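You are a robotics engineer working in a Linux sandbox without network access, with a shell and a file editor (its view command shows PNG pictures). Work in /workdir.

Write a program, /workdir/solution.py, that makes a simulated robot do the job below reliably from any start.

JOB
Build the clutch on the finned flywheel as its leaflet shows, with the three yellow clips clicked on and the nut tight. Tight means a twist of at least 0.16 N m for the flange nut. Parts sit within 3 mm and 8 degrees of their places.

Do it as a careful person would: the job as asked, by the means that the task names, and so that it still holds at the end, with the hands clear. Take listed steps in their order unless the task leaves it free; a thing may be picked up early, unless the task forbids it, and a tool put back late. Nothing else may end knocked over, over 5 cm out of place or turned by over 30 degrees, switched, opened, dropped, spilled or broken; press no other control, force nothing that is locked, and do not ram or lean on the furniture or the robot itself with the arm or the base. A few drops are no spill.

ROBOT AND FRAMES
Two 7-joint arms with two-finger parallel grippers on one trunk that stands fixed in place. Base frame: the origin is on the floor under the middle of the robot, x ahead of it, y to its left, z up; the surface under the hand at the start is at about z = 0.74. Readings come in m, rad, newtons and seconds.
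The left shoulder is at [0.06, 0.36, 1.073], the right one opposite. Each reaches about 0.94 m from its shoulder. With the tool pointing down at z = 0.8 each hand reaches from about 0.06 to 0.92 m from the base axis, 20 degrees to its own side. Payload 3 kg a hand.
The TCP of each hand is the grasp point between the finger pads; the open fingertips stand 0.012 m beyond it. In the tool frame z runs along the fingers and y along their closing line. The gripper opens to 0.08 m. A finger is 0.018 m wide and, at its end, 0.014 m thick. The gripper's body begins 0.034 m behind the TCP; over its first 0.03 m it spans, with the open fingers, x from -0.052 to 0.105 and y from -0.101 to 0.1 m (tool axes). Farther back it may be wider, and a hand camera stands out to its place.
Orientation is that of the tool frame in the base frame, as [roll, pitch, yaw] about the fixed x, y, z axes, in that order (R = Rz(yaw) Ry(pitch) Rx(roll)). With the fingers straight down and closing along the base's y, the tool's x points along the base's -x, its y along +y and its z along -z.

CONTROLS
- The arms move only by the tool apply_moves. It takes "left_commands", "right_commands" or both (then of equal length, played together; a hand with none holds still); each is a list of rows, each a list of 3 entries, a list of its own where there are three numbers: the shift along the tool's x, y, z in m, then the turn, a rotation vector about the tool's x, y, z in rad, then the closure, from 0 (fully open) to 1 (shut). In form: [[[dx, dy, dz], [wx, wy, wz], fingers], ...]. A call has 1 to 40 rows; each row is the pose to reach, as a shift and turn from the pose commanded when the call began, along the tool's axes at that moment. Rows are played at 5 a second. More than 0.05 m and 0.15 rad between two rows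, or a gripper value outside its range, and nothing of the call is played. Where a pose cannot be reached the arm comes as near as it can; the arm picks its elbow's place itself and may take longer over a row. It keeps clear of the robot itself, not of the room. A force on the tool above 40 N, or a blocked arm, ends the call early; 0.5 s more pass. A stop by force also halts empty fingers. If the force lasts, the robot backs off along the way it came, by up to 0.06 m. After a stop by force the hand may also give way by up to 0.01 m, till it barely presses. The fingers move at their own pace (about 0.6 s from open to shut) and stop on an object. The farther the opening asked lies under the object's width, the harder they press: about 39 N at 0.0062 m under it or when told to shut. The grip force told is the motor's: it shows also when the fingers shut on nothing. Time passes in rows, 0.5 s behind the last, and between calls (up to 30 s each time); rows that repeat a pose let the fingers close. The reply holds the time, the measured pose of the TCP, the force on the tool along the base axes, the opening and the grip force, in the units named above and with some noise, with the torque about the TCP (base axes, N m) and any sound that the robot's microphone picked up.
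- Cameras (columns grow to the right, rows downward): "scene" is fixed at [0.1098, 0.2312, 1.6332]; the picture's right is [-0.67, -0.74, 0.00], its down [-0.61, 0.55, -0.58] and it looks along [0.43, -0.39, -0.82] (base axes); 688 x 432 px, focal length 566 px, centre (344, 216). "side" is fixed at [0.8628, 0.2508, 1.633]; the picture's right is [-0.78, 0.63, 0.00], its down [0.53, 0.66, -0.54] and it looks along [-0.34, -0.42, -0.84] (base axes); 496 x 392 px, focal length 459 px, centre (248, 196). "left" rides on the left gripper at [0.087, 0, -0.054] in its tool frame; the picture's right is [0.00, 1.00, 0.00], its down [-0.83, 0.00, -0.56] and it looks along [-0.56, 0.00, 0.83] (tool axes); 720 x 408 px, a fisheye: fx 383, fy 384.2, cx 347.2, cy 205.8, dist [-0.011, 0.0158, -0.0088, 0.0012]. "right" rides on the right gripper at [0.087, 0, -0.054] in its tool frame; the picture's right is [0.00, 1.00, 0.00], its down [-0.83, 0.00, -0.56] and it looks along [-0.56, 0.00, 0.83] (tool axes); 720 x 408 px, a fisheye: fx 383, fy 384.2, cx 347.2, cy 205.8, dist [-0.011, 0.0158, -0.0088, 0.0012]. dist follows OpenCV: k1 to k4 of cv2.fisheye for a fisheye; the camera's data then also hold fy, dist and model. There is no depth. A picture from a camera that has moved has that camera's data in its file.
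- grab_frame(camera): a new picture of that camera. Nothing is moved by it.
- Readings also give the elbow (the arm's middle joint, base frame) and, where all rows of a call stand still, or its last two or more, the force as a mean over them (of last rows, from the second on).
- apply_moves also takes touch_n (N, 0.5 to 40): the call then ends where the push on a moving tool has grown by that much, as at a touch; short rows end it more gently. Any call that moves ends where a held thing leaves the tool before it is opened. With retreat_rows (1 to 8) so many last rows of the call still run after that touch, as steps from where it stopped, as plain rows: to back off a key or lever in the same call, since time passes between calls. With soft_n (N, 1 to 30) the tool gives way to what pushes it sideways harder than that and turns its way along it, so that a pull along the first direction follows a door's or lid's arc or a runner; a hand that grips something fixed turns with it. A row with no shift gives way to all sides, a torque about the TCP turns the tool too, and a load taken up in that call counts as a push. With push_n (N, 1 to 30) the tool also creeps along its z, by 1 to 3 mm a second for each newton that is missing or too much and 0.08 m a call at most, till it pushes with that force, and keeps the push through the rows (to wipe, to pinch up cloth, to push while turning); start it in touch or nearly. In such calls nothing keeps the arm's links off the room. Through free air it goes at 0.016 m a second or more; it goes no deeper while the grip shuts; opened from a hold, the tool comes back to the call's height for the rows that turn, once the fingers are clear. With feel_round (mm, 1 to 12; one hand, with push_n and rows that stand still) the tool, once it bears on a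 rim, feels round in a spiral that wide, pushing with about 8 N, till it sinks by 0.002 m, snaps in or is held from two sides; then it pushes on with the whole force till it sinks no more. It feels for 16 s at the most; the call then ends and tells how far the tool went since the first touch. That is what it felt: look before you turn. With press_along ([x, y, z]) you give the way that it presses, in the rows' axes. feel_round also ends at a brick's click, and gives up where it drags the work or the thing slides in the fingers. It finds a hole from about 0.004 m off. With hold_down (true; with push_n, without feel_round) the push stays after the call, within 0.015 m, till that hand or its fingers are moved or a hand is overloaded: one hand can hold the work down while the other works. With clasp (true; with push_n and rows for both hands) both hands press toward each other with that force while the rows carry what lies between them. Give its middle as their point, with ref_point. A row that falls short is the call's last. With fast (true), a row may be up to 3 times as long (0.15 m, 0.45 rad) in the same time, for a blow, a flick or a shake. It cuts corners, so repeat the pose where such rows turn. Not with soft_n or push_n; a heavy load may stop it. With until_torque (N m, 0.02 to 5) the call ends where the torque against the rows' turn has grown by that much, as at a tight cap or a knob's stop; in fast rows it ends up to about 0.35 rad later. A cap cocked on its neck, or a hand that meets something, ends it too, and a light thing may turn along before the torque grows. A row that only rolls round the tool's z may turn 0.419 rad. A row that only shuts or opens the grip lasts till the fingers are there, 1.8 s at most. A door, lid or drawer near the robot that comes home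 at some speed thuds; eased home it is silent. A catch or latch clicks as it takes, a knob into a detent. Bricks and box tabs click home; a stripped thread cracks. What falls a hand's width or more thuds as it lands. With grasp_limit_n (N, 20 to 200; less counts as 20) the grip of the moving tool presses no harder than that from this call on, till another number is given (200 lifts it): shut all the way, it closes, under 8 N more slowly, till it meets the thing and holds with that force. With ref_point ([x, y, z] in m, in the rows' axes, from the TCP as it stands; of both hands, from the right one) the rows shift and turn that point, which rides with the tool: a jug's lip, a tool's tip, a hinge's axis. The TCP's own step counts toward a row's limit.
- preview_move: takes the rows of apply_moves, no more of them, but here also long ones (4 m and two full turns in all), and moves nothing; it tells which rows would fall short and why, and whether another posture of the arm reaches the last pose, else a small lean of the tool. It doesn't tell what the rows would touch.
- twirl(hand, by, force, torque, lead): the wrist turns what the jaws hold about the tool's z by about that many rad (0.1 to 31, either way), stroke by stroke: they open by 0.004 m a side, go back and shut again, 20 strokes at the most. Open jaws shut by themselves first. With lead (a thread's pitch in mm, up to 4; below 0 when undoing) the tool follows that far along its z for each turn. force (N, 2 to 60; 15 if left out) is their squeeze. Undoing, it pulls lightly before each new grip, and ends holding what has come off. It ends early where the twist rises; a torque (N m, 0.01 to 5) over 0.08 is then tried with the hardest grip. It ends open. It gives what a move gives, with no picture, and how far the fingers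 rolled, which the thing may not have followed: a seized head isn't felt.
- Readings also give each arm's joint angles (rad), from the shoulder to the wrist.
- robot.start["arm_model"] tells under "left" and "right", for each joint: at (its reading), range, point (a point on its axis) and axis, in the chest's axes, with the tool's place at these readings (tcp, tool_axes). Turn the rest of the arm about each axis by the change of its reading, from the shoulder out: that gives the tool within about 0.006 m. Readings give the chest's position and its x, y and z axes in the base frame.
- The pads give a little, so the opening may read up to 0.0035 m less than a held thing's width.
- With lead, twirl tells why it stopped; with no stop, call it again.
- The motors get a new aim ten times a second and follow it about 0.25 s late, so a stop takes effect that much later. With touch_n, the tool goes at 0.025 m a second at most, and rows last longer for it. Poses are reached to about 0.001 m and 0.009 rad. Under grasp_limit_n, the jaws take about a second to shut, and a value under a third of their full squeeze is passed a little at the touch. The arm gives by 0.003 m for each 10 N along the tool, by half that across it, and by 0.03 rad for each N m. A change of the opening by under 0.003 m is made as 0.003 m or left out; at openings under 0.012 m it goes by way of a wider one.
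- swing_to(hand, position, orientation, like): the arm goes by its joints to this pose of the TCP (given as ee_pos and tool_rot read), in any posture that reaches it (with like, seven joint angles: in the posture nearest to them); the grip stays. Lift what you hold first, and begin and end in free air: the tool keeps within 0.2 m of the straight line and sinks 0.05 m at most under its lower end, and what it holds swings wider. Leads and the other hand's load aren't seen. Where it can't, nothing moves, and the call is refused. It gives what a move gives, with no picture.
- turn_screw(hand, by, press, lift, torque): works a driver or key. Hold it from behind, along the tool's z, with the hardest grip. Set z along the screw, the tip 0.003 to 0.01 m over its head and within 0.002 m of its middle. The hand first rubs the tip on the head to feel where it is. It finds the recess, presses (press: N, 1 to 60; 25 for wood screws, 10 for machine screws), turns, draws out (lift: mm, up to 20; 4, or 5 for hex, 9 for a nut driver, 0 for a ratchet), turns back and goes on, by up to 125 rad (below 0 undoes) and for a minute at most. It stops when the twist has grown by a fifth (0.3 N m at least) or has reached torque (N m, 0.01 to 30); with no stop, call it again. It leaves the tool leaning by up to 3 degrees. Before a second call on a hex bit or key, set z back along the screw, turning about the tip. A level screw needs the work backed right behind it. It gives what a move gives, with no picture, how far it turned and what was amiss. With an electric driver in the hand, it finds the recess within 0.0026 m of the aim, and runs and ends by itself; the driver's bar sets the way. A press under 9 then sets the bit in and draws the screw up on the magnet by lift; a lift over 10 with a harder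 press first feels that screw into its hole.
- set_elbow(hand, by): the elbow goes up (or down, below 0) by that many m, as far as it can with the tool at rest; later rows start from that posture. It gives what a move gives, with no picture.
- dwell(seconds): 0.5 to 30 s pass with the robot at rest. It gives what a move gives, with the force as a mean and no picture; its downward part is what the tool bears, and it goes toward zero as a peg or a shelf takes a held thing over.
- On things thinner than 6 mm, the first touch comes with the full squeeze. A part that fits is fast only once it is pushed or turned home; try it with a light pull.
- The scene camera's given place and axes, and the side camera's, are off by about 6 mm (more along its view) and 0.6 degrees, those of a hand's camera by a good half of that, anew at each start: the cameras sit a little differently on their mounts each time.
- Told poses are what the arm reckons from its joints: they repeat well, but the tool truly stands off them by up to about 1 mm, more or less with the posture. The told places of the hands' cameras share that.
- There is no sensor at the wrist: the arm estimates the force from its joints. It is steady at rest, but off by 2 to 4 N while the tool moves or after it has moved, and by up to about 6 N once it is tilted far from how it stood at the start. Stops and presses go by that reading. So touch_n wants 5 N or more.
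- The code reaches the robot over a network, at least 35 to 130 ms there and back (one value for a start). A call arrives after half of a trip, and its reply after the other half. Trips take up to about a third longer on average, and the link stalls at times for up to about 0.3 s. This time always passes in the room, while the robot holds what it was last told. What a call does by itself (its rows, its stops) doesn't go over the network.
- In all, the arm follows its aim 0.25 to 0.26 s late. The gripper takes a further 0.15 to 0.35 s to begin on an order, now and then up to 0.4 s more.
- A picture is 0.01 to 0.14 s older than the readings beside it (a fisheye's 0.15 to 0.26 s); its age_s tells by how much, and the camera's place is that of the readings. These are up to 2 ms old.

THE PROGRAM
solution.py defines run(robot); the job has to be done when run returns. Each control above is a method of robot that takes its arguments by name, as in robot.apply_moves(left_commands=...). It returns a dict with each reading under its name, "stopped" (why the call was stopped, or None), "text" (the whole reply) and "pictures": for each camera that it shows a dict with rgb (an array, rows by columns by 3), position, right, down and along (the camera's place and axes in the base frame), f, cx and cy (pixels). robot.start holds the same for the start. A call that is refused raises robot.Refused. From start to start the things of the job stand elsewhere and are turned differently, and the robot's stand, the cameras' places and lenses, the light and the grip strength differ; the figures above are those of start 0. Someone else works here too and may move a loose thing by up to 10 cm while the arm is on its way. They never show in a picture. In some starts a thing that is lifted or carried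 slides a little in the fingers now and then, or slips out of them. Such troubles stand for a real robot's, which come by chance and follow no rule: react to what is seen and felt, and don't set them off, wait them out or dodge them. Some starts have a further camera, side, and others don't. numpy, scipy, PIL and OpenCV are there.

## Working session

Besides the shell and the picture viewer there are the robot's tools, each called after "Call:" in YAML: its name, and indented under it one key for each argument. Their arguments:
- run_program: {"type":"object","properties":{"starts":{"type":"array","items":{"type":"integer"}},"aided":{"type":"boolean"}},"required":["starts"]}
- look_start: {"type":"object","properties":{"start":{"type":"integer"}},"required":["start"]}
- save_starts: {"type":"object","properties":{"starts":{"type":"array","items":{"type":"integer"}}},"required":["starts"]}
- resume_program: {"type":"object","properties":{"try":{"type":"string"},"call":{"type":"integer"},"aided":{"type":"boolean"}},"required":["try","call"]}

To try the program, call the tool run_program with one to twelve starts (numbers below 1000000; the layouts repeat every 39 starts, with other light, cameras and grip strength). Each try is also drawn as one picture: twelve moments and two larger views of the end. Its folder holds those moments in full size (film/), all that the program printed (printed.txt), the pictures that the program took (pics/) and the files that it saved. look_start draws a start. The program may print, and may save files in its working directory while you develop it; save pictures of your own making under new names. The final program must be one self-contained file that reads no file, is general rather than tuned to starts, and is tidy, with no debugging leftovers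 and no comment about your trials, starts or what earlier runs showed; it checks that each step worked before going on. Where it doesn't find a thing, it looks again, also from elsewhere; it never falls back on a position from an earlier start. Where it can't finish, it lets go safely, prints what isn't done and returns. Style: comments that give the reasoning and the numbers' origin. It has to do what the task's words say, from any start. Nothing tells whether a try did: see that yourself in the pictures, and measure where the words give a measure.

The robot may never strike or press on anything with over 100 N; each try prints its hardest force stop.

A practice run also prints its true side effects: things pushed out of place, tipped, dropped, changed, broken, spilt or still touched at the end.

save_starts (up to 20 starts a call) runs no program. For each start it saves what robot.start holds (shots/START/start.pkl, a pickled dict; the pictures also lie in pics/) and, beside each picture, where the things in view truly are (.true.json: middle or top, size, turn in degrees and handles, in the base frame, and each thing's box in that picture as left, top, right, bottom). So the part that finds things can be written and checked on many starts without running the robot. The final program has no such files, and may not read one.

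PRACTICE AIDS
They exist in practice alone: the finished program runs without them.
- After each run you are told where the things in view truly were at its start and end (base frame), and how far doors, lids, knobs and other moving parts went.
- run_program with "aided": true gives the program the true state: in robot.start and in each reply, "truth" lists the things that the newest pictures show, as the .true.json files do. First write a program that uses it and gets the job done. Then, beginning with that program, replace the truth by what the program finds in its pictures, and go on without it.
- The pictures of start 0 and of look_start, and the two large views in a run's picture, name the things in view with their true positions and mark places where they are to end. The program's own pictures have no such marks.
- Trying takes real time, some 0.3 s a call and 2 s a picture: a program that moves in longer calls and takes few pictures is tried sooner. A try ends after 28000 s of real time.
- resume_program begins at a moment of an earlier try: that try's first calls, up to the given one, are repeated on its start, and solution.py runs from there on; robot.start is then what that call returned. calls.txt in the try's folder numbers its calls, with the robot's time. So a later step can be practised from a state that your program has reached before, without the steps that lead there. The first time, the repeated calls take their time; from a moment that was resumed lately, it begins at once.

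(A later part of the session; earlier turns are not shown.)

```bash
cd /workdir && cat src/50_bench.py src/60_plan.py
```

```text
# ---------------------------------------------------------------------------
# What stands where
# ---------------------------------------------------------------------------

TABLE = 0.74            # about; measured more closely at the flywheel
CELL = 5 * MM
TALL = 0.45             # height given to a wall: above the wrist at any work pose
KIT = {DRUM: 1, BUSH: 1, SHOE: 3, NUT: 1, CLIP: 3, SHIM: 3}


class Part:
    def __init__(self, shape, pose):
        self.shape, self.pose = shape, pose

    @property
    def middle(self):
        return self.pose(self.shape.middle)

    @property
    def yaw(self):
        return self.pose.yaw if self.shape.period else 0.0

    def rims(self):
        return np.vstack(corners(self.shape, self.pose))

    def hide_in(self, view):
        for points in corners(self.shape, self.pose):
            view.cover(points)


def on_table(shape):
    """The doubt in the pose of a part whose height is known."""
    return spread(3, 0.1, 0, 0.05 * bool(shape.period))


def share_coloured(view, points, colour):
    """The share of these points that the picture shows in this colour; hidden ones count half."""
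    pixels = view.project(points)
    shown = view.shows(pixels)
    return np.sum(shown & (abs(view.colour(pixels) - colour[0]) < colour[1])) / ((len(points) + shown.sum()) / 2)


def coloured(view, shape, pose):
    return share_coloured(view, pose(shape.skin), shape.colour) > 0.45


def find(views, shape, level, count):
    """The likeliest poses of a part in pictures from on high, best first."""
    seen = []
    for view in views:
        # From 0.3 m up, the picture is sharp enough within 0.19 m of this point.
        ahead = view.camera.pos + 0.13 * heading(bearing(view.camera.axes[:, 2]))
        for score, pose in search(view, shape, np.append(ahead[:2], level), 0.19, max(MM, shape.radius / 30)):
            pose = fit([view], shape, pose, spread(2, turn=0.05), (3, 2, 2))
            # The leaflet shows the same parts, but not with wood all round them.
            around = arc(shape.radius / MM + 8, 0)[:, :3] + pose(shape.middle)
            if coloured(view, shape, pose) and share_coloured(view, around, WOOD) > 0.2:
                seen.append((score * match([view], shape, pose), pose))
    poses = []
    for merit, pose in sorted(seen, key=lambda s: -s[0]):
        if merit > 0.33 and all(apart(pose(shape.middle), p(shape.middle)) > max(shape.radius, 0.014) for p in poses):
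            poses.append(pose)
    return poses[:count]


def find_rack(views, near):
    poses = [fit(views, RACK, pose, on_table(RACK))
             for view in views for _, pose in search(view, RACK, near, 0.075, 0.7 * MM, 3)]
    pose = max(poses, key=lambda p: match(views, RACK, p), default=None)
    if pose is None or match(views, RACK, pose) < 0.35:
        raise Trouble("the shims' rack is not to be seen")
    return Part(RACK, pose)


class Bench:
    """The table with the kit on it, and whatever else stands in the hands' way."""

    def __init__(self):
        self.level = TABLE
        self.flywheel, self.rack, self.loose = None, None, []
        self.seated = []                    # (shape, pose on the flywheel)
        self.fixtures = np.zeros((0, 3))    # points on the walls, the leaflet and other people's things
        self.bare = np.zeros((0, 3))        # points well inside the table top

    def parts(self):
        return [part for part in [self.flywheel, self.rack] + self.loose if part]

    def obstacles(self, *but):
        return np.vstack([self.fixtures] + [part.rims() for part in self.parts() if part not in but])

    def count_seated(self, shape):
        return sum(s is shape for s, _ in self.seated)

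    def on_rack(self, point):
        return (abs(self.rack.pose.inverse()(point)[:2]) < (0.062, 0.014)).all()

    def off_rib(self, point):
        """How far along the rack a point lies from the middle of the nearest rib, in mm."""
        return min((self.rack.pose.inverse()(point)[0] / MM - rib for rib in RIBS), key=abs)

    def find_rest(self, views, shim):
        """How a shim lies: flat on the table, the rack or a rib, or leaning on a rib at 35 degrees."""
        poses = []
        for height, tilt in ((0, 0), (RACK_TOP, 0), (RIB_TOP, 0), (10.5, 0.6), (10.5, -0.6)):
            centre = np.append(shim.middle[:2], self.level + height * MM)
            for _, pose in search(views[0], SHIM, centre, 0.015, 0.4 * MM, 2):
                pose = Pose(pose.pos, spin(tilt * self.rack.pose.axes[:, 1]))
                poses.append(fit(views, SHIM, pose, spread(3, 0.5, 0.1 * bool(tilt))))
                poses[-1].pos[2] = centre[2]
        pose = max(poses, key=lambda p: match(views, SHIM, fit(views, SHIM, p, spread(1, 1))), default=None)
        if pose is None or not coloured(views[0], SHIM, pose):
            raise Trouble("a shim is not where it was")
        return pose

    def take_in(self, views):
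        """Find all parts anew. Each is then left out of the pictures, lest a hole in it pass for a small part."""
        self.loose = []
        poses = find(views, FLYWHEEL, self.level, 1)
        if not poses:
            raise Trouble("the flywheel is not to be seen")
        whole = assembly(self.seated)
        nearest = sorted(views, key=lambda view: apart(view.tool.pos, poses[0].pos))[:3]
        self.flywheel = Part(whole, turn_to_match(nearest, whole, poses[0]))
        for view in views:
            self.flywheel.hide_in(view)
        for shape, count in KIT.items():
            if count > self.count_seated(shape):
                # A shim lies up to 15 mm above the table; it is sought at a height in between.
                level = self.level + 11 * MM * (shape is SHIM)
                for pose in find(views, shape, level, count - self.count_seated(shape)):
                    self.loose.append(Part(shape, pose))
                    for view in views:
                        self.loose[-1].hide_in(view)
        self.map_out(views)

    def map_out(self, views):
        """Map the heights: a point in the air is free if some picture shows the table behind it."""
        grid = np.stack(np.meshgrid(np.arange(0.25, 1.15, CELL), np.arange(-0.8, 0.65, CELL), self.level,
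                                    indexing="ij"), axis=-1)[:, :, 0]
        height = np.full(grid.shape[:2], TALL)
        for view in views:
            wood = abs(view.chroma @ (1, 1j) / view.hand.wood - WOOD[0]) < WOOD[1]
            wood = cv2.erode(wood.astype(np.uint8) & view.clear, np.ones((3, 3), np.uint8))
            for rise in np.arange(0, 0.13, 0.01):
                free = view.sample(wood, view.project(grid + rise * UP), cv2.INTER_NEAREST) > 0
                height[free] = np.minimum(height[free], rise)
        for part in self.parts():
            height[np.linalg.norm((grid - part.middle)[..., :2], axis=2) < part.shape.radius + 0.02] = 0
        height[(height < 0.015) & (ndimage.grey_opening(height, 3) == 0)] = 0       # specks in the grain
        patches = ndimage.label(ndimage.binary_opening(height == 0, np.ones((5, 5))))[0]
        top = patches == np.bincount(patches[patches > 0]).argmax()
        height[:, ~top.any(axis=0)] = TALL
        for j in np.flatnonzero(top.any(axis=0)):
            first, last = np.flatnonzero(top[:, j])[[0, -1]]
            # On the robot's side the table just ends. On the far side the leaflet leans back at 61 degrees.
            height[:first, j] = 0
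            height[last:, j] = np.minimum(1.8 * (grid[last:, j, 0] - grid[last, j, 0]), TALL)
        foot = ndimage.minimum_filter(height, 3)
        self.fixtures = np.vstack([(grid + (height - drop)[..., None] * UP)[(height - drop > foot) & (height > 0)]
                                   for drop in np.arange(0, TALL, 0.015)])
        self.bare = grid[::2, ::2][ndimage.binary_erosion(top, iterations=10)[::2, ::2]]


# ---------------------------------------------------------------------------
# Choosing grips and places
# ---------------------------------------------------------------------------

ALL_ROUND = np.arange(24) * TURN / 24
# Leaning gains reach, or room at a wall. Beyond 0.3 rad the camera would meet the table.
LEANS = (0.0, 0.15, -0.15, 0.3, -0.3, -0.45, -0.6)

# A shoe is held end to end, from its pivot boss to the far corner of its lining:
# only there do the fingers fit in between its neighbours on the flywheel.
SHOE_TURN, SHOE_GRIP = 0.558, (18.9, 16.0, 5.5)

SEATS = {
    SHIM: [Pose(np.append(p, DISC_TOP) * MM) for p in PIVOTS],
    SHOE: [Pose.flat((DISC_TOP + SHIM_THICK) * MM * UP, a) for a in THIRDS],
    CLIP: [Pose(np.append(p, 33.8) * MM) for p in PIVOTS],
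    BUSH: [Pose(COLLAR_TOP * MM * UP)],
    DRUM: [Pose(22 * MM * UP)],
    NUT: [Pose(62 * MM * UP)],
}


class Hold:
    """A way to hold a part, in its own frame and in mm.

    point    where the middle between the fingertips goes
    turns    the tool's yaws that it allows
    feel     the fingertips first touch what the part lies on
    final    the part can go onto the flywheel when held so
    """

    def __init__(self, point, turns, opening, width, feel=False, final=True, cost=0):
        self.point, self.opening, self.width = np.array(point) * MM, opening * MM, width * MM
        self.turns, self.feel, self.final, self.cost = turns, feel, final, cost


def shim_holds(bench, shim):
    if not bench.on_rack(shim.middle):
        return [Hold((0, 0, 0), ALL_ROUND, 24, 16.8, feel=True)]
    ends, off, flat = bench.rack.yaw + np.array([0, np.pi]), bench.off_rib(shim.middle), shim.pose.tilt < 0.1
    if flat and abs(off) < 7:
        # It overhangs its rib, so the fingertips can go below it if they close along the rack.
        return [Hold((0, 0, -2), ends + np.pi / 2, 24, 16.8), Hold((0, 0, 0), ends, 22, 16.8, feel=True, cost=2)]
    # Between the ribs the jaws close across the rack, 1.5 mm clear of the nearest rib.
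    shift = np.sign(off) * max(15.5 - abs(off), 0) * heading(bench.rack.yaw)
    return [Hold(shift - 2 * (not flat) * UP, ends, 22, 16.8, feel=flat, final=flat)]


def holds(bench, part):
    """The heights keep the gripper's body, 46 mm above the fingertips, off the stud once a part is seated."""
    if part is bench.flywheel:
        if bench.count_seated(BUSH):
            return [Hold((0, 0, 63), ALL_ROUND, 24, 8)]
        return [Hold((0, 0, 44), ALL_ROUND, 26, 11.8)]
    if part.shape is SHIM:
        return shim_holds(bench, part)
    return {
        SHOE: [Hold(SHOE_GRIP, SHOE_TURN + np.array([0, np.pi]), 60, 51.5),
               Hold(26.4 * heading(0.8) + 4 * UP, 0.8 + np.array([1, -1]) * np.pi / 2, 32, 19.5, final=False)],
        CLIP: [Hold((0, 0, 2.5), ALL_ROUND, 24, 13.7)],
        BUSH: [Hold((0, 0, 18), ALL_ROUND, 36, 21.5)],
        DRUM: [Hold((0, 0, 27), ALL_ROUND, 50, 34)],
        NUT: [Hold((0, 0, 5), np.pi / 2 + np.arange(6) * TURN / 6, 34, 19)],
    }[part.shape]


def effort(hand, obstacles, pos, yaw, lean, opening):
    """How ill a pose suits the hand; without end if it is out of reach or leaves under 3 mm of room."""
    stretch = hand.stretch(pos, yaw, lean)
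    if stretch > REACH:
        return np.inf
    room = hand.room(obstacles, Pose(pos, tool_axes(yaw, lean)), opening)
    if room < 3 * MM:
        return np.inf
    return (3 * (1 - room / 0.03) ** 2 + 4 * abs(lean) + 30 * max(stretch - 0.67, 0)
            + 0.1 * abs(yaw - bearing(pos - hand.shoulder)))


class Grip:
    """A hold as one hand takes it."""

    def __init__(self, hand, hold, turn, lean):
        self.hand, self.hold, self.turn, self.lean = hand, hold, turn, lean

    def stance(self, part):
        """Position, yaw and lean of the tool."""
        tips = Pose.flat(part.pose.pos, part.yaw)(self.hold.point)
        yaw = self.hand.wound(part.yaw + self.turn, tips)
        # A leaning finger takes the part 4 mm from its low corner, which stays at the hold's height.
        pad = (5 * MM * np.sign(self.lean), 0, TIP)
        return tips + 4 * MM * abs(np.sin(self.lean)) * UP - tool_axes(yaw, self.lean) @ pad, yaw, self.lean


def grips(bench, part, hands, leans, without=None):
    """All grips that are possible where the part lies, as (effort, grip), best first."""
    obstacles = bench.obstacles(part, without, bench.rack if part.shape is SHIM else None)
    tries = [Grip(hand, hold, turn, lean)
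             for hand in hands for hold in holds(bench, part) for turn in hold.turns for lean in leans]
    rated = [(effort(grip.hand, obstacles, *grip.stance(part), grip.hold.opening) + grip.hold.cost, grip)
             for grip in tries]
    return sorted((pair for pair in rated if pair[0] < np.inf), key=lambda pair: pair[0])


def in_the_way(bench, part, hands):
    """The neighbour that keeps the hands from a part, if there is one."""
    if not grips(bench, part, hands, LEANS):
        for other in sorted([bench.flywheel] + bench.loose, key=lambda p: apart(p.middle, part.middle))[1:4]:
            if grips(bench, part, hands, LEANS, other):
                return other


def seat_yaw(bench, shape, seat, grip):
    """The best yaw of the tool over a seat, as (effort, yaw)."""
    hand, target = grip.hand, bench.flywheel.pose @ seat
    if shape is SHOE:
        # With the camera outside the ring of pins, the shaft hides nothing.
        tries = [(0.3 * (grip.turn == SHOE_TURN), target.yaw + grip.turn)]
    elif shape in (SHIM, CLIP):
        inward = bearing(bench.flywheel.middle - target.pos)
        tries = [(abs(off), inward + off) for off in (0, 0.3, -0.3, 0.6, -0.6)]
    elif shape is NUT:
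        tries = [(0, hand.mid_yaw(target.pos) + STROKE / 2)]
    else:
        tries = [(0, bearing(target.pos - hand.shoulder))]
    tries = [(cost, hand.wound(yaw, target.pos)) for cost, yaw in tries]
    return min((cost if hand.stretch(target.pos + 0.045 * UP, yaw) < np.inf else np.inf, yaw) for cost, yaw in tries)


def straight_on(bench, part, hand):
    """The best (grip, seat) with which this hand takes the part right onto the flywheel, or None."""
    taken = [seat for shape, seat in bench.seated if shape is part.shape]
    free = [seat for seat in SEATS[part.shape]
            if not any(apart(seat(part.shape.middle), other(part.shape.middle)) < 0.01 for other in taken)]
    plans = [(cost + seat_yaw(bench, part.shape, seat, grip)[0], grip, seat)
             for cost, grip in grips(bench, part, [hand], [0.0]) if grip.hold.final for seat in free]
    best = min(plans, key=lambda plan: plan[0], default=[np.inf])
    return best[1:] if best[0] < np.inf else None


def can_work(bench, hand, place):
    """Whether the hand can stand upright over any pin, turned any way, with the flywheel at this place."""
    pos = place + 0.042 * UP
    return (hand.stretch(pos, hand.mid_yaw(pos)) < REACH - 0.035
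            and all(hand.room(bench.fixtures, Pose(pos - RING * MM * heading(yaw), tool_axes(yaw)), WIDE) > 8 * MM
                    for yaw in ALL_ROUND[::2]))


def free_places(bench, part, near):
    """Places on the bare table for this part, those with room all round and near the given point first."""
    others = bench.obstacles(part)
    room = spatial.KDTree(others[:, :2]).query(bench.bare[:, :2])[0] - part.shape.radius
    ample = 0.025 if part is bench.flywheel else 0.045
    cost = np.linalg.norm((bench.bare - near)[:, :2], axis=1) + 8 * np.maximum(ample - room, 0)
    return [np.append(bench.bare[i, :2], bench.level) for i in np.argsort(cost) if room[i] > 0.012]
```

```bash
cd /workdir && sed -n 1,270p src/70_job.py
```

```text
# ---------------------------------------------------------------------------
# Handling
# ---------------------------------------------------------------------------

class Load:
    """A part in the fingers; held is its pose in the tool frame."""

    def __init__(self, part, grip, held):
        self.part, self.grip, self.held = part, grip, held

    def hang(self, lean):
        """How far the part or the fingertips reach below the TCP."""
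        lowest = Part(self.part.shape, Pose(axes=tool_axes(0.0, lean)) @ self.held).rims()[:, 2].min()
        return max(-lowest, TIP * np.cos(lean) + 9 * MM * abs(np.sin(lean)))

    def tcp_for(self, place, yaw, lean=0.0, point=(0, 0, 0)):
        """Where the TCP has to be for this point of the part to be at that place."""
        return place - tool_axes(yaw, lean) @ self.held(point)


def back_to(height, pos, yaw, lean):
    """The point at this height on the tool's axis."""
    axis = tool_axes(yaw, lean)[:, 2]
    return pos + axis * (height - pos[2]) / axis[2]


class Handler:
    """Looks for parts, takes them, carries them and puts them down."""

    def __init__(self, robot):
        self.hands = [Hand(robot, side) for side in ("left", "right")]
        self.bench = Bench()

    def free_height(self, hand):
        """The TCP's height at which the fingers and their load pass 12 mm over the stud."""
        return self.bench.level + (STUD_TOP + 12) * MM + (hand.load.hang(hand.lean) if hand.load else TIP)

    def go(self, hand, pos, yaw=None, lean=None, **options):
        hand.move(pos, yaw, lean, **options)
        self.check(hand, pos)

    def check(self, hand, pos):
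        self.check_load(hand)
        if hand.stopped or np.linalg.norm(hand.pos - pos) > 6 * MM:
            raise Trouble(f"the {hand.side} hand did not get where it was sent")

    def check_load(self, hand):
        if hand.load and hand.opening < hand.load.grip.hold.width - 4.5 * MM:
            name, hand.load = hand.load.part.shape.name, None
            raise Trouble(f"the {name} has left the fingers")

    def rise(self, hand, height=None):
        height = height or self.free_height(hand)
        if hand.pos[2] < height - 3 * MM:
            self.go(hand, back_to(height, hand.pos, hand.yaw, hand.lean))

    def route(self, hand, end):
        """Stances that lead to this one. Where turning on the way would be tight, the hand turns upright on the spot."""
        hub = np.append(hand.shoulder[:2] + (0.45, -0.2 * hand.out), max(hand.pos[2], end[0][2]))
        routes = [[end]] + [[(at, np.clip(yaw, *hand.yaw_range(at)), 0.0) for yaw in (hand.yaw, end[1])] + [end]
                            for at in (hand.pos, end[0], hub)]

        def room(tool):
            return min(hand.room(self.bench.fixtures, tool, hand.opening), tool.pos[2] - self.free_height(hand) + 0.025)

        def least_room(route):
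            postures = [hand.joints] + [hand.posture(*stance) for stance in route]
            return (min(room(hand.chain(joints)[0]) for leg in zip(postures, postures[1:])
                        for joints in np.linspace(*leg, 2 + int(abs(leg[1] - leg[0]).max() / 0.1)))
                    - max(hand.stretch(*stance) > REACH for stance in route))

        # No route has more room than its ends.
        enough = min(0.015, room(hand.pose) - 2 * MM, room(Pose(end[0], tool_axes(*end[1:]))) - 2 * MM)
        return next((route for route in routes if least_room(route) >= enough), None) or max(routes, key=least_room)

    def travel(self, hand, pos, yaw, lean=0.0):
        """Go up, across and, if pos is lower than the free height, stop above it."""
        self.rise(hand)
        end = (back_to(max(self.free_height(hand), pos[2]), pos, yaw, lean), yaw, lean)
        for stance in self.route(hand, end):
            if np.linalg.norm(stance[0] - hand.pos) > 2 * MM or abs(stance[1] - hand.yaw) + abs(stance[2] - hand.lean) > 0.03:
                hand.swing(*stance)
                self.check(hand, stance[0])

    def park(self, hand):
        pos = np.array([0.38, 0.36 * hand.out, self.bench.level + 0.31])
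        if np.linalg.norm(hand.pos - pos) > 0.02:
            self.travel(hand, pos, 0.0)

    def use(self, hand):
        for other in self.hands:
            if other is not hand:
                self.park(other)

    def survey(self):
        """Picture the whole table from 0.25 m up, in three rows, and find everything anew."""
        views = []
        for hand, rows in zip(self.hands, ((0.17,), (-0.35, -0.09))):
            self.use(hand)
            hand.set_jaws(WIDE)
            mine, xs = [], [0.37, 0.51, 0.64, 0.77]
            for y in rows:
                for x in xs:
                    self.travel(hand, np.array([x, y, self.bench.level + 0.25]), 0.0)
                    mine.append(hand.look())
                xs.reverse()
            if hand.wood is None:
                find_pads(hand, mine[0])
                hand.wood = np.median(np.vstack([view.chroma[view.clear > 0] for view in mine]), axis=0) @ (1, 1j)
            views += mine
        self.bench.take_in(views)

    def look_at_shims(self):
        """Picture the shims closely from two sides, which tells how each lies. The rack is found by them."""
        bench = self.bench
        shims = sorted((part for part in bench.loose if part.shape is SHIM), key=lambda part: part.middle[1])
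        while shims:
            centre = np.append(shims[len(shims) // 2].middle[:2], bench.level)
            hand = min(self.hands, key=lambda h: apart(h.shoulder, centre) - 0.1 * (h.side == "right"))
            self.use(hand)
            yaw, views = bearing(centre - hand.shoulder), []
            for aside in (0.035, -0.035):
                self.travel(hand, centre + 0.13 * UP + aside * heading(yaw + np.pi / 2), yaw)
                views.append(hand.look())
            bench.rack = bench.rack or find_rack(views, centre)
            for shim in [shim for shim in shims if apart(shim.middle, centre) < 0.075]:
                shims.remove(shim)
                shim.pose = bench.find_rest(views, shim)

    def locate(self, view, part):
        """Measure a part that should be within 15 mm of where it was seen last."""
        shape, starts = part.shape, [part.pose]
        for _, pose in search(view, shape, part.middle, 0.015, max(0.4 * MM, shape.radius / 70), 2):
            if part is self.bench.flywheel:
                pose = turn_to_match([view], shape, pose)
            elif shape.period:
                pose = Pose.flat(pose.pos, part.yaw + wrap(pose.yaw - part.yaw, shape.period))
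            starts.append(pose if shape.period else Pose(pose.pos, part.pose.axes))
        pose = max((fit([view], shape, start, on_table(shape)) for start in starts), key=lambda p: match([view], shape, p))
        if match([view], shape, pose) < 0.5 or not coloured(view, shape, pose):
            raise Trouble(f"the {shape.name} is not where it was")
        part.pose = pose

    def examine(self, part, grip):
        """Hover over a part as for this grip, and measure it and its neighbours."""
        hand = grip.hand
        self.use(hand)
        self.travel(hand, *grip.stance(part))
        view = hand.look()
        self.locate(view, part)
        for other in self.bench.loose:
            if other is not part and apart(other.middle, part.middle) < 0.09:
                pose = fit([view], other.shape, other.pose, on_table(other.shape), (10, 6, 3, 2))
                if match([view], other.shape, pose) > 0.7:
                    other.pose = pose

    def take(self, part, grip):
        hand, shape, hold = grip.hand, part.shape, grip.hold
        self.use(hand)
        hand.set_jaws(hold.opening)
        pos, yaw, lean = grip.stance(part)
        if apart(back_to(hand.pos[2], pos, yaw, lean), hand.pos) > 0.01 or abs(yaw - hand.yaw) + abs(lean - hand.lean) > 0.1:
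            self.travel(hand, pos, yaw, lean)
        # The last picture is taken with the fingertips still 12 mm or more above the part.
        low = pos[2] + max(shape.height - hold.point[2] + 0.012, 0.03)
        self.go(hand, back_to(low, pos, yaw, lean), yaw, lean)
        view = hand.look()
        part.pose = fit([view], shape, part.pose, on_table(shape))
        if match([view], shape, part.pose) < 0.4:
            raise Trouble(f"the {shape.name} is not where it was")
        pos, yaw, lean = grip.stance(part)
        self.go(hand, back_to(low - 0.008, pos, yaw, lean), yaw, lean)
        if hold.feel:
            self.go(hand, back_to(pos[2] + 3 * MM, pos, yaw, lean), pace=0.004, touch_n=8)
            if hand.move(pos - 4 * MM * UP, pace=0.0006, touch_n=5):
                raise Trouble("the fingertips found nothing under the shim")
        else:
            self.go(hand, pos, pace=0.004, touch_n=8)
        hand.set_jaws(0.0)
        if not -4 * MM < hand.opening - hold.width < 2 * MM:
            raise Trouble(f"the jaws closed to {hand.opening / MM:.1f} mm on the {shape.name}")
        held = hand.pose.inverse() @ part.pose
        held.pos[1] -= (hand.pose.inverse()(Pose.flat(part.pose.pos, part.yaw)(hold.point)))[1]   # the jaws centre it
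        hand.load = Load(part, grip, held)
        self.go(hand, back_to(hand.pos[2] + 0.015, hand.pos, hand.yaw, lean), pace=0.005)
        self.measure_load(hand, hand.look())

    def measure_load(self, hand, view):
        load = hand.load
        shape = load.part.shape
        pose = fit([view], shape, view.tool @ load.held, spread(1, 1, 0.03, 0.05 * bool(shape.period)))
        load.held = view.tool.inverse() @ pose
        Part(shape, pose).hide_in(view)

    def put_down(self, hand, near, suits=lambda part: True):
        """Set the load on the bare table, at a place and turn that suit what is to follow."""
        load, lean = hand.load, hand.lean
        part, shape = load.part, load.part.shape
        obstacles, opening = self.bench.obstacles(part), load.grip.hold.opening
        for place in free_places(self.bench, part, near)[:1500:3]:
            tries = []
            for yaw in ALL_ROUND[::2]:
                yaw = hand.wound(yaw, place)
                pos = load.tcp_for(place, yaw, lean, shape.middle)
                pos[2] = place[2] + load.hang(lean)
                tries.append((effort(hand, obstacles, pos, yaw, lean, opening), pos, yaw))
            for cost, pos, yaw in sorted(tries, key=lambda t: t[0])[:3]:
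                turned = (Pose(pos, tool_axes(yaw, lean)) @ load.held).yaw if shape.period else 0.0
                part.pose = Pose.flat(place, turned) @ Pose(-shape.middle)
                if cost < np.inf and suits(part):
                    self.travel(hand, pos, yaw, lean)
                    self.go(hand, back_to(pos[2] + 0.045, pos, yaw, lean), pace=0.015)
                    hand.move(pos - 0.5 * MM * UP, pace=0.003, touch_n=6)
                    self.check_load(hand)
                    self.release(hand, opening)
                    return
        raise Trouble(f"there is no free place for the {shape.name}")

    def release(self, hand, opening):
        hand.set_jaws(opening)
        hand.load = None
        self.rise(hand)


# ---------------------------------------------------------------------------
# The job
# ---------------------------------------------------------------------------

STROKE = 4 * TURN / 6           # four flats of the nut, well within the last joint's range
LEAD = 1.25 * MM / TURN         # the M8 stud's thread, per rad
PATIENCE = 14                   # setbacks after which the job is given up


class Job(Handler):
    def __init__(self, robot):
        super().__init__(robot)
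        self.worker, self.calibrated = None, []

    def build(self):
        """The leaflet's order: shims, shoes, clips, bush, drum, nut."""
        setbacks, ready = 0, False
        for shape, seats in SEATS.items():
            while self.bench.count_seated(shape) < len(seats):
                try:
                    if not ready:
                        self.prepare()
                        ready = True
                    self.mount(shape)
                except Trouble as trouble:
                    setbacks += 1
                    print(f"Setback {setbacks}: {trouble}.")
                    if setbacks >= PATIENCE:
                        raise
                    self.let_go()
                    ready = False

    def let_go(self):
        """Put down what is held and draw the hands back."""
        for hand in self.hands:
            try:
                if hand.load:
                    self.rise(hand)
                    self.put_down(hand, self.staging())
            except Trouble as trouble:
                print(f"While putting down: {trouble}.")
            if not hand.load and hand.pos[2] < self.free_height(hand) - 3 * MM:
                if hand.closure == 1:
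                    hand.set_jaws(hand.opening + 8 * MM)
```

```bash
cd /workdir && sed -n 270,520p src/70_job.py; cat dev/trace.py dev/resume.py dev/build.sh
```

```text
                    hand.set_jaws(hand.opening + 8 * MM)
                hand.move(back_to(self.free_height(hand), hand.pos, hand.yaw, hand.lean), pace=0.015)

    def staging(self):
        """A point between the flywheel and the robot's middle, near which parts are put down."""
        return (self.bench.flywheel.middle + (0.5, -0.1 if self.worker is self.hands[1] else 0.1, 0)) / 2

    def prepare(self):
        """Find everything, see that a hand can work all round the flywheel, and measure that closely."""
        bench = self.bench
        self.survey()
        self.look_at_shims()
        flywheel = bench.flywheel
        by_nearness = sorted(self.hands, key=lambda h: apart(h.shoulder, flywheel.middle) - 0.1 * (h is self.worker))
        able = [hand for hand in by_nearness if can_work(bench, hand, flywheel.middle)]
        self.worker = hand = (able or by_nearness)[0]
        if not able or any(in_the_way(bench, part, self.hands) is flywheel for part in bench.loose):
            self.fetch(flywheel, flywheel.middle, self.suits_flywheel)
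        self.use(hand)
        hand.set_jaws(WIDE)
        views = []
        for i, turn in enumerate((-0.7,) if hand in self.calibrated else (-0.7, -2.1, 0.7, 2.1)):
            yaw = hand.mid_yaw(flywheel.middle) - hand.out * turn
            self.travel(hand, flywheel.middle + (0.1 + 0.04 * (i == 0)) * UP + 0.015 * heading(yaw), yaw)
            views.append(hand.look())
            if i == 0:
                self.locate(views[0], flywheel)
        if hand not in self.calibrated:
            flywheel.pose = calibrate(hand, views, flywheel.shape, flywheel.pose)
            if match(views, flywheel.shape, flywheel.pose) < 0.55:
                raise Trouble("the pictures of the flywheel do not agree")
            bench.level = flywheel.pose.pos[2]
            self.calibrated.append(hand)

    def suits_flywheel(self, flywheel):
        """A place that stays good even if the flywheel is set down 10 mm off."""
        return (can_work(self.bench, self.worker, flywheel.middle + (0.01, 0, 0))
                and not any(in_the_way(self.bench, part, self.hands) is flywheel for part in self.bench.loose))

    def fetch(self, part, near, suits):
        """Bring a part to where the working hand can take it upright, with either hand and leaning if need be."""
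        for examined in (False, True):
            options = grips(self.bench, part, self.hands, LEANS)
            if not options:
                raise Trouble(f"no hand can get at the {part.shape.name}")
            grip = min(options, key=lambda pair: pair[0] + 0.3 * (pair[1].hand is not self.worker))[1]
            if not examined:
                self.examine(part, grip)
        self.take(part, grip)
        self.put_down(grip.hand, near, suits)

    def mount(self, shape):
        """Get one more part of this kind onto the flywheel, or at least nearer to it."""
        bench, hand = self.bench, self.worker
        parts = [part for part in bench.loose if part.shape is shape]
        if not parts:
            raise Trouble(f"no loose {shape.name} is to be seen")
        part = min(parts, key=lambda p: (not straight_on(bench, p, hand), apart(p.middle, bench.flywheel.middle)))
        if shape is BUSH:
            self.close_shoes()
        plan = straight_on(bench, part, hand)
        if plan:
            self.examine(part, plan[0])
            plan = straight_on(bench, part, hand)
        if not plan:
            other = in_the_way(bench, part, self.hands)
            if other is bench.flywheel:
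                raise Trouble(f"the flywheel stands too near a {shape.name}")
            if other:
                return self.fetch(other, self.staging(), lambda p: straight_on(bench, p, hand))
            return self.fetch(part, self.staging(), lambda p: straight_on(bench, p, hand))
        grip, seat = plan
        self.take(part, grip)
        goal = self.line_up(seat)
        {SHIM: self.drop_shim, SHOE: self.lower_shoe, CLIP: self.click_clip,
         BUSH: self.lower_bush, DRUM: self.lower_drum, NUT: self.screw_nut}[shape](goal)
        self.inspect(part, seat)

    def measure_flywheel(self, view, shape=None):
        flywheel = self.bench.flywheel
        shape = shape or flywheel.shape
        start = Pose.flat(np.append(flywheel.middle[:2], self.bench.level), flywheel.yaw)
        flywheel.pose = fit([view], shape, start, spread(2, 0.2, 0, 0.03), (8, 5, 3, 2, 2))
        if match([view], shape, flywheel.pose) < 0.45:
            self.locate(view, flywheel)

    def line_up(self, seat):
        """Bring the load 3 mm over the pin or stud that it goes onto. Returns the TCP's place once it is seated.

        Part and flywheel are measured in the same picture, so that what is left of the camera's error cancels.
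        """
        bench, hand = self.bench, self.worker
        load = hand.load
        shape = load.part.shape
        lift = ((PIVOT_TOP if shape in (SHIM, SHOE, CLIP) else STUD_TOP) + 3) * MM - seat.pos[2]
        yaw = seat_yaw(bench, shape, seat, load.grip)[1]
        self.travel(hand, load.tcp_for(bench.flywheel.pose(seat.pos), yaw) + 0.015 * heading(yaw), yaw)
        for attempt in range(4):
            view = hand.look()
            self.measure_load(hand, view)
            self.measure_flywheel(view)
            target = bench.flywheel.pose @ seat
            if shape is SHOE:
                yaw += wrap(target.yaw - (Pose(axes=tool_axes(yaw)) @ load.held).yaw)
            goal = load.tcp_for(target.pos, yaw)
            if attempt and apart(goal, hand.pos) < 0.4 * MM:
                break
            if attempt == 0:
                self.go(hand, np.append(goal[:2], hand.pos[2]), yaw)
                self.go(hand, goal + (lift + 0.008) * UP, pace=0.012)
                self.go(hand, goal + lift * UP, pace=0.004, touch_n=8)
            hand.settle(goal + lift * UP)
        return goal

    def lower(self, pos, pace=0.002, touch_n=6):
        """Go down to pos till something is felt; returns by how much the hand stays above it."""
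        self.worker.move(np.append(self.worker.pos[:2], pos[2]), pace=pace, touch_n=touch_n)
        self.check_load(self.worker)
        return self.worker.pos[2] - pos[2]

    def drop_shim(self, goal):
        # The fingertips stop 2 mm over the guide pins; the shim falls the rest of the way down its pivot.
        if self.lower((self.bench.level + 33 * MM + TIP) * UP) > 2 * MM:
            raise Trouble("the shim did not go onto its pin")
        self.release(self.worker, 24 * MM)

    def lower_shoe(self, goal):
        # 2.5 mm above its seat the gripper's body is still 3 mm clear of the stud.
        if self.lower(goal + 2.5 * MM * UP) > 2 * MM:
            raise Trouble("the shoe did not go onto its pins")
        self.release(self.worker, self.worker.opening + 6 * MM)

    def click_clip(self, goal):
        hand, snaps = self.worker, self.worker.snaps
        # It meets its pin 3.5 mm above the seat, and snaps on at 25 N or less.
        if self.lower(goal, 0.001, 5) > 5 * MM:
            raise Trouble("the clip did not go onto its pin")
        for force in (28, 36):
            if hand.snaps == snaps:
                hand.press(force, 14)
                hand.ease()
        if hand.snaps == snaps:
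            raise Trouble("the clip did not click")
        self.release(hand, 24 * MM)

    def close_shoes(self):
        """Pinch the linings inward from three sides, as the drum clears them by under a millimetre."""
        bench, hand = self.bench, self.worker
        self.use(hand)
        hand.set_jaws(WIDE)
        for k in range(3):
            # One finger bears on a lining 80 degrees from its pivot, where it has the most leverage.
            middle = hand.mid_yaw(bench.flywheel.middle)
            yaw = middle + wrap(bench.flywheel.yaw + np.radians(170) - middle, TURN / 6) + (k - 1) * TURN / 6
            if k == 0:
                self.travel(hand, bench.flywheel.middle, yaw)
                self.measure_flywheel(hand.look())
            self.go(hand, bench.flywheel.middle + 0.058 * UP, yaw)
            self.go(hand, bench.flywheel.middle + (29 * MM + TIP) * UP, pace=0.004, touch_n=8)
            hand.set_jaws(66 * MM, grasp_limit_n=20)
            hand.set_jaws(WIDE, grasp_limit_n=200)
            self.rise(hand, bench.level + 0.058)
        self.rise(hand)

    def lower_bush(self, goal):
        if self.lower(goal - 1 * MM * UP, 0.003) > 3 * MM:
            raise Trouble("the bush did not go onto the shaft")
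        self.release(self.worker, 32 * MM)

    def lower_drum(self, goal):
        hand = self.worker
        if self.lower(goal - 1 * MM * UP, 0.003) > 2.5 * MM:
            hand.press(25, 16)
            hand.ease()
        self.release(hand, 48 * MM)

    def measure_nut(self, pose):
        view = self.worker.look()
        axis = Pose.flat(np.append(self.bench.flywheel.middle[:2], pose.pos[2]), pose.yaw)
        pose = fit([view], NUT, axis, spread(0.2, 2, 0, 0.1))
        if match([view], NUT, pose) < 0.4:
            raise Trouble("the nut is not on the stud")
        return pose

    def screw_nut(self, goal):
        bench, hand = self.bench, self.worker
        # The stud's tip enters it by 3 mm before the thread begins, 7.5 mm above the seat.
        if not 5 * MM < self.lower(goal, 0.001, 5) < 9.5 * MM:
            raise Trouble("the nut did not go onto the stud")
        held, hand.load = hand.load.held, None
        seat, top_yaw, idle = bench.level + SEATS[NUT][0].pos[2], hand.yaw, []
        nut = hand.pose @ held
        for _ in range(16):
            if nut.pos[2] - seat > LEAD * STROKE + 0.3 * MM:
                hand.roll(STROKE, LEAD * STROKE)
                idle.append(hand.torque[2])
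            elif self.tighten(np.median(idle)):
                return self.release(hand, 30 * MM)
            nut = hand.pose @ held
            hand.set_jaws(30 * MM)
            back = np.round((top_yaw - hand.yaw) / (TURN / 6)) * TURN / 6
            hand.roll(-back)
            nut = self.measure_nut(nut)
            yaw = hand.yaw + wrap(nut.yaw + np.pi / 2 - hand.yaw, TURN / 6)
            self.go(hand, nut.pos + (5 * MM + TIP) * UP, yaw)
            hand.set_jaws(0.0)
            held = hand.pose.inverse() @ nut
        raise Trouble("the nut did not get tight")

    def tighten(self, idle):
        hand = self.worker
        hand.roll(STROKE - 0.3, step=0.13, wait=6, push_n=12, until_torque=0.28)
        hand.roll(0.2, step=0.03, wait=3, push_n=12)
        twist = hand.torque[2] - idle
        hand.roll(-0.01)
        hand.ease()
        return twist > 0.24

    def inspect(self, part, seat):
        """See that the part sits in its place, and note it there."""
        bench, hand, shape = self.bench, self.worker, part.shape
        bench.loose.remove(part)
        self.travel(hand, bench.flywheel.middle + 0.11 * UP + 0.015 * heading(hand.yaw), hand.yaw)
        view, flywheel = hand.look(), bench.flywheel
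        if shape in (DRUM, NUT):
            seat = flywheel.pose.inverse() @ turn_to_match([view], shape, flywheel.pose @ seat)
        self.measure_flywheel(view, assembly(bench.seated + [(shape, seat)]))
        behind = (flywheel.shape, flywheel.pose)
        pose = fit([view], shape, flywheel.pose @ seat, spread(0.3, 3, 0, 0.05 * bool(shape.period)), behind=behind)
        found = flywheel.pose.inverse() @ pose
        if match([view], shape, pose, behind) < 0.4 or np.linalg.norm(found.pos - seat.pos) > 2 * MM:
            raise Trouble(f"the {shape.name} is not seen on its seat")
        bench.seated.append((shape, Pose.flat(np.append(found.pos[:2], seat.pos[2]), found.yaw)))
        flywheel.shape = assembly(bench.seated)


def run(robot):
    job = Job(robot)
    try:
        job.build()
        print("The clutch is built.")
    except (Trouble, robot.Refused) as trouble:
        job.let_go()
        missing = [f"{len(seats) - job.bench.count_seated(shape)} x {shape.name}"
                   for shape, seats in SEATS.items() if job.bench.count_seated(shape) < len(seats)]
        print(f"Given up, as {trouble}. Not done: {', '.join(missing)}.")
    for hand in job.hands:
        job.park(hand)


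# ---- development tracing ----
import json, functools, time, traceback, builtins
np.set_printoptions(suppress=True, linewidth=250)
_LOG = open('log.txt', 'w', buffering=1); _VIEWS = open('views.jsonl', 'w', buffering=1)
_S = dict(depth=0, n=0, pic=0, t=0, truth=[], known={}, job=None)
def log(*a): builtins.print('%4d %5.0f' % (_S['n'], _S['t']), ' ' * _S['depth'], *a, file=_LOG)
def print(*a): builtins.print(*a); log('PRINT', *a)
def mm(v): return np.round(np.array(v) * 1000, 1)
def ps(p): return '%s y%.1f t%.2f' % (mm(p.pos - [0, 0, 0.74]), np.degrees(p.yaw), p.tilt)
_KNOWN = ('hardest press', 't:', 'left_', 'right_', 'chest', 'left joints', 'right joints', 'stops so far', 'truth')
class _Robot:
    def __init__(s, r): s.r = r; s.start = r.start; s.Refused = r.Refused
    def __getattr__(s, k):
        def call(**kw):
            rep = getattr(s.r, k)(**kw); _S['n'] += 1; _S['t'] = rep.get('t', _S['t'])
            if k == 'grab_frame':
                _S['pic'] += 1; _S['truth'] = rep.get('truth', [])
                for t in _S['truth']:
                    old = _S['known'].setdefault(t['name'], [])
                    if not any(np.linalg.norm(np.array(o) - t['centre']) < 0.004 for o in old):
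                        old.append(t['centre'])
                        if _S['pic'] > 12 and t['centre'][2] < 0.775 + 0.03 * ('flywheel' in t['name']): log('   truth new', t['name'], t['centre'], t['yaw'], t['tilt'])
            elif k != 'dwell':
                side = 'left' if 'left_commands' in kw or kw.get('hand') == 'left' else 'right'
                opts = {a: b for a, b in kw.items() if 'commands' not in a} if k != 'swing_to' else 'swing'
                extra = [l[:110] for l in rep['text'].split('\n') if not l.startswith(_KNOWN)]
                log('.', side[0], mm(np.array(rep[side + '_ee_pos']) - [0, 0, 0.74]), 'o%.1f' % (1000 * rep[side + '_opening']), 'F', rep[side + '_contact_force'], 'Tz', rep[side + '_torque'][2], 'e%d' % (1000 * rep[side + '_elbow'][1]), opts or '', extra or '')
            return rep
        return call
def _wrap(cls, name, before=None, after=None):
    f = getattr(cls, name)
    @functools.wraps(f)
    def g(*a, **k):
        if before: log(name, before(*a, **k))
        _S['depth'] += 1
        try: r = f(*a, **k)
        finally: _S['depth'] -= 1
        if after: log(name + ' ->', after(r, *a, **k))
        return r
    setattr(cls, name, g)
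_match = match
def match(views, shape, pose, behind=None):
    _S['m'] = m = _match(views, shape, pose, behind); return m
def _tr(shape, p):
    c = [t for t in _S['truth'] if shape.name in t['name']]
    if not c: return ''
    mid = p(shape.middle + [0, 0, shape.height / 2]); t = min(c, key=lambda t: np.linalg.norm(t['centre'] - mid))
    return 'TRUTH-est %s tilt %s' % (mm(t['centre'] - mid).round(0), t['tilt'])
def _look(r, h):
    j = _S['job']; b = j.bench; P = lambda p: (p.pos.tolist(), p.axes.tolist())
    _VIEWS.write(json.dumps(dict(pic=_S['pic'], call=_S['n'], side=h.side, opening=h.opening, pose=P(h.pose), mount=P(h.mount), told=P(h.told_mount), wood=h.wood and (h.wood.real, h.wood.imag), level=b.level,
        fw=b.flywheel and P(b.flywheel.pose), seated=[(s.name, P(p)) for s, p in b.seated], loose=[(p.shape.name, P(p.pose)) for p in b.loose], rack=b.rack and P(b.rack.pose), load=h.load and (h.load.part.shape.name, P(h.load.held)), truth=_S['truth'])) + '\n')
    return 'pic %d yaw %.2f lean %.2f elbow %s' % (_S['pic'], h.yaw, h.lean, h.elbow.round(2))
_g = lambda g, part: '%s %s %s yaw %.2f lean %.2f feel %d' % (part.shape.name, ps(part.pose), g.hand.side, g.stance(part)[1], g.lean, g.hold.feel)
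_wrap(Hand, 'look', None, _look)
_wrap(Handler, 'survey', lambda j: '', lambda r, j: 'fw %s; ' % ps(j.bench.flywheel.pose) + '; '.join('%s %s' % (p.shape.name, mm(p.middle[:2]).round()) for p in j.bench.loose))
_wrap(Bench, 'map_out', None, lambda r, b, v: np.savez('map.npz', fixtures=b.fixtures, bare=b.bare))
_wrap(Handler, 'look_at_shims', None, lambda r, j: ps(j.bench.rack.pose))
_wrap(Bench, 'find_rest', None, lambda r, b, v, s: '%s m%.2f %s' % (ps(r), match(v, SHIM, r), _tr(SHIM, r)))
_wrap(Handler, 'locate', None, lambda r, j, v, p: '%s %s m%.2f %s' % (p.shape.name, ps(p.pose), _S['m'], _tr(p.shape, p.pose)))
_wrap(Handler, 'examine', lambda j, p, g: _g(g, p))
_wrap(Handler, 'take', lambda j, p, g: _g(g, p))
_wrap(Handler, 'put_down', lambda j, h, *a: h.load.part.shape.name)
_ml = Handler.measure_load
def _measure_load(j, h, v):
    import copy; w = copy.copy(v); w.clear = v.clear.copy(); l = h.load; sh = l.part.shape; old = l.held
    try: _ml(j, h, v)
    finally: log('load', sh.name, mm(l.held(sh.middle)), 'shift', mm(l.held(sh.middle) - old(sh.middle)), 'tilt %.2f m%.2f' % ((v.tool @ l.held).tilt, _match([w], sh, v.tool @ l.held)), _tr(sh, v.tool @ l.held))
Handler.measure_load = _measure_load
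_wrap(Job, 'prepare', lambda j: '', lambda r, j: '%s fw %s m%.2f mount %s' % (j.worker.side, ps(j.bench.flywheel.pose), _S['m'], mm(j.worker.mount.pos - j.worker.told_mount.pos)))
_wrap(Job, 'fetch', lambda j, p, *a: p.shape.name)
_wrap(Job, 'mount', lambda j, s: '======== ' + s.name)
_wrap(Job, 'measure_flywheel', None, lambda r, j, *a: '%s m%.2f' % (ps(j.bench.flywheel.pose), _S['m']))
_wrap(Job, 'line_up', lambda j, s: '', lambda r, j, s: 'goal %s off %s' % (mm(r - [0, 0, 0.74]), mm(j.worker.pos - r)))
_wrap(Job, 'lower', None, lambda r, *a, **k: mm(r))
_wrap(Job, 'measure_nut', None, lambda r, *a: '%s m%.2f %s' % (ps(r), _S['m'], _tr(NUT, r)))
_wrap(Job, 'tighten', lambda j, i: i, lambda r, *a: r)
_wrap(Job, 'close_shoes', lambda j: '')
_wrap(Job, 'inspect', lambda *a: '', lambda r, j, p, s: '%s %s y%.1f m%.2f' % (p.shape.name, mm(j.bench.seated[-1][1].pos), np.degrees(j.bench.seated[-1][1].yaw), _S['m']))
_init = Job.__init__
def _jinit(j, robot): _init(j, robot); _S['job'] = j
Job.__init__ = _jinit
_run = run
def run(robot):
    try: _run(_Robot(robot))
    except Exception: log(traceback.format_exc()); builtins.print(traceback.format_exc()[-600:])


# ---- restoring the job's state in a resumed try (set RUN, CALL before) ----
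import pickle, glob, os
class _Start:
    def __init__(s, r, start): s.r = r; s.start = start
    def __getattr__(s, k): return getattr(s.r, k)
def restore(robot, run, call):
    SH = {s.name: s for s in (FLYWHEEL, SHIM, SHOE, CLIP, BUSH, DRUM, NUT, RACK)}; P = lambda p: Pose(p[0], np.array(p[1]))
    job = Job(_Start(robot, pickle.load(open('/workdir/shots/0/start.pkl', 'rb'))))
    rows = [json.loads(l) for l in open('/workdir/runs/%s/views.jsonl' % run)]
    before = [d for d in rows if d['call'] <= call]; d = next((d for d in rows if d['call'] > call), rows[-1])
    rep = robot.dwell(seconds=0.5); b = job.bench
    for h in job.hands:
        h.read(rep); h.take_attitude(); h.closure = float(np.clip(1 - h.opening / WIDE, 0, 1))
        m = [e for e in before + [d] if e['side'] == h.side][-1]; h.mount, h.told_mount = P(m['mount']), P(m['told'])
        w = [e['wood'] for e in rows if e['side'] == h.side and e['wood']]; h.wood = complex(*w[0]) if w else None
    b.level = d['level']; b.seated = [(SH[s], P(p)) for s, p in d['seated']]; b.flywheel = Part(assembly(b.seated), P(d['fw']))
    b.loose = [Part(SH[s], P(p)) for s, p in d['loose']]; b.rack = d['rack'] and Part(RACK, P(d['rack']))
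    f = '/workdir/runs/%s/map.npz' % run
    if os.path.exists(f): z = np.load(f); b.fixtures, b.bare = z['fixtures'], z['bare']
    job.worker = job.hands[d['side'] == 'right']; job.calibrated = [job.worker]
    return job
#!/bin/bash
# build.sh extra.py ... : core + extras -> solution.py
cd /workdir; cat src/[1-8]*.py "$@" > solution.py; python3 -m py_compile solution.py
```

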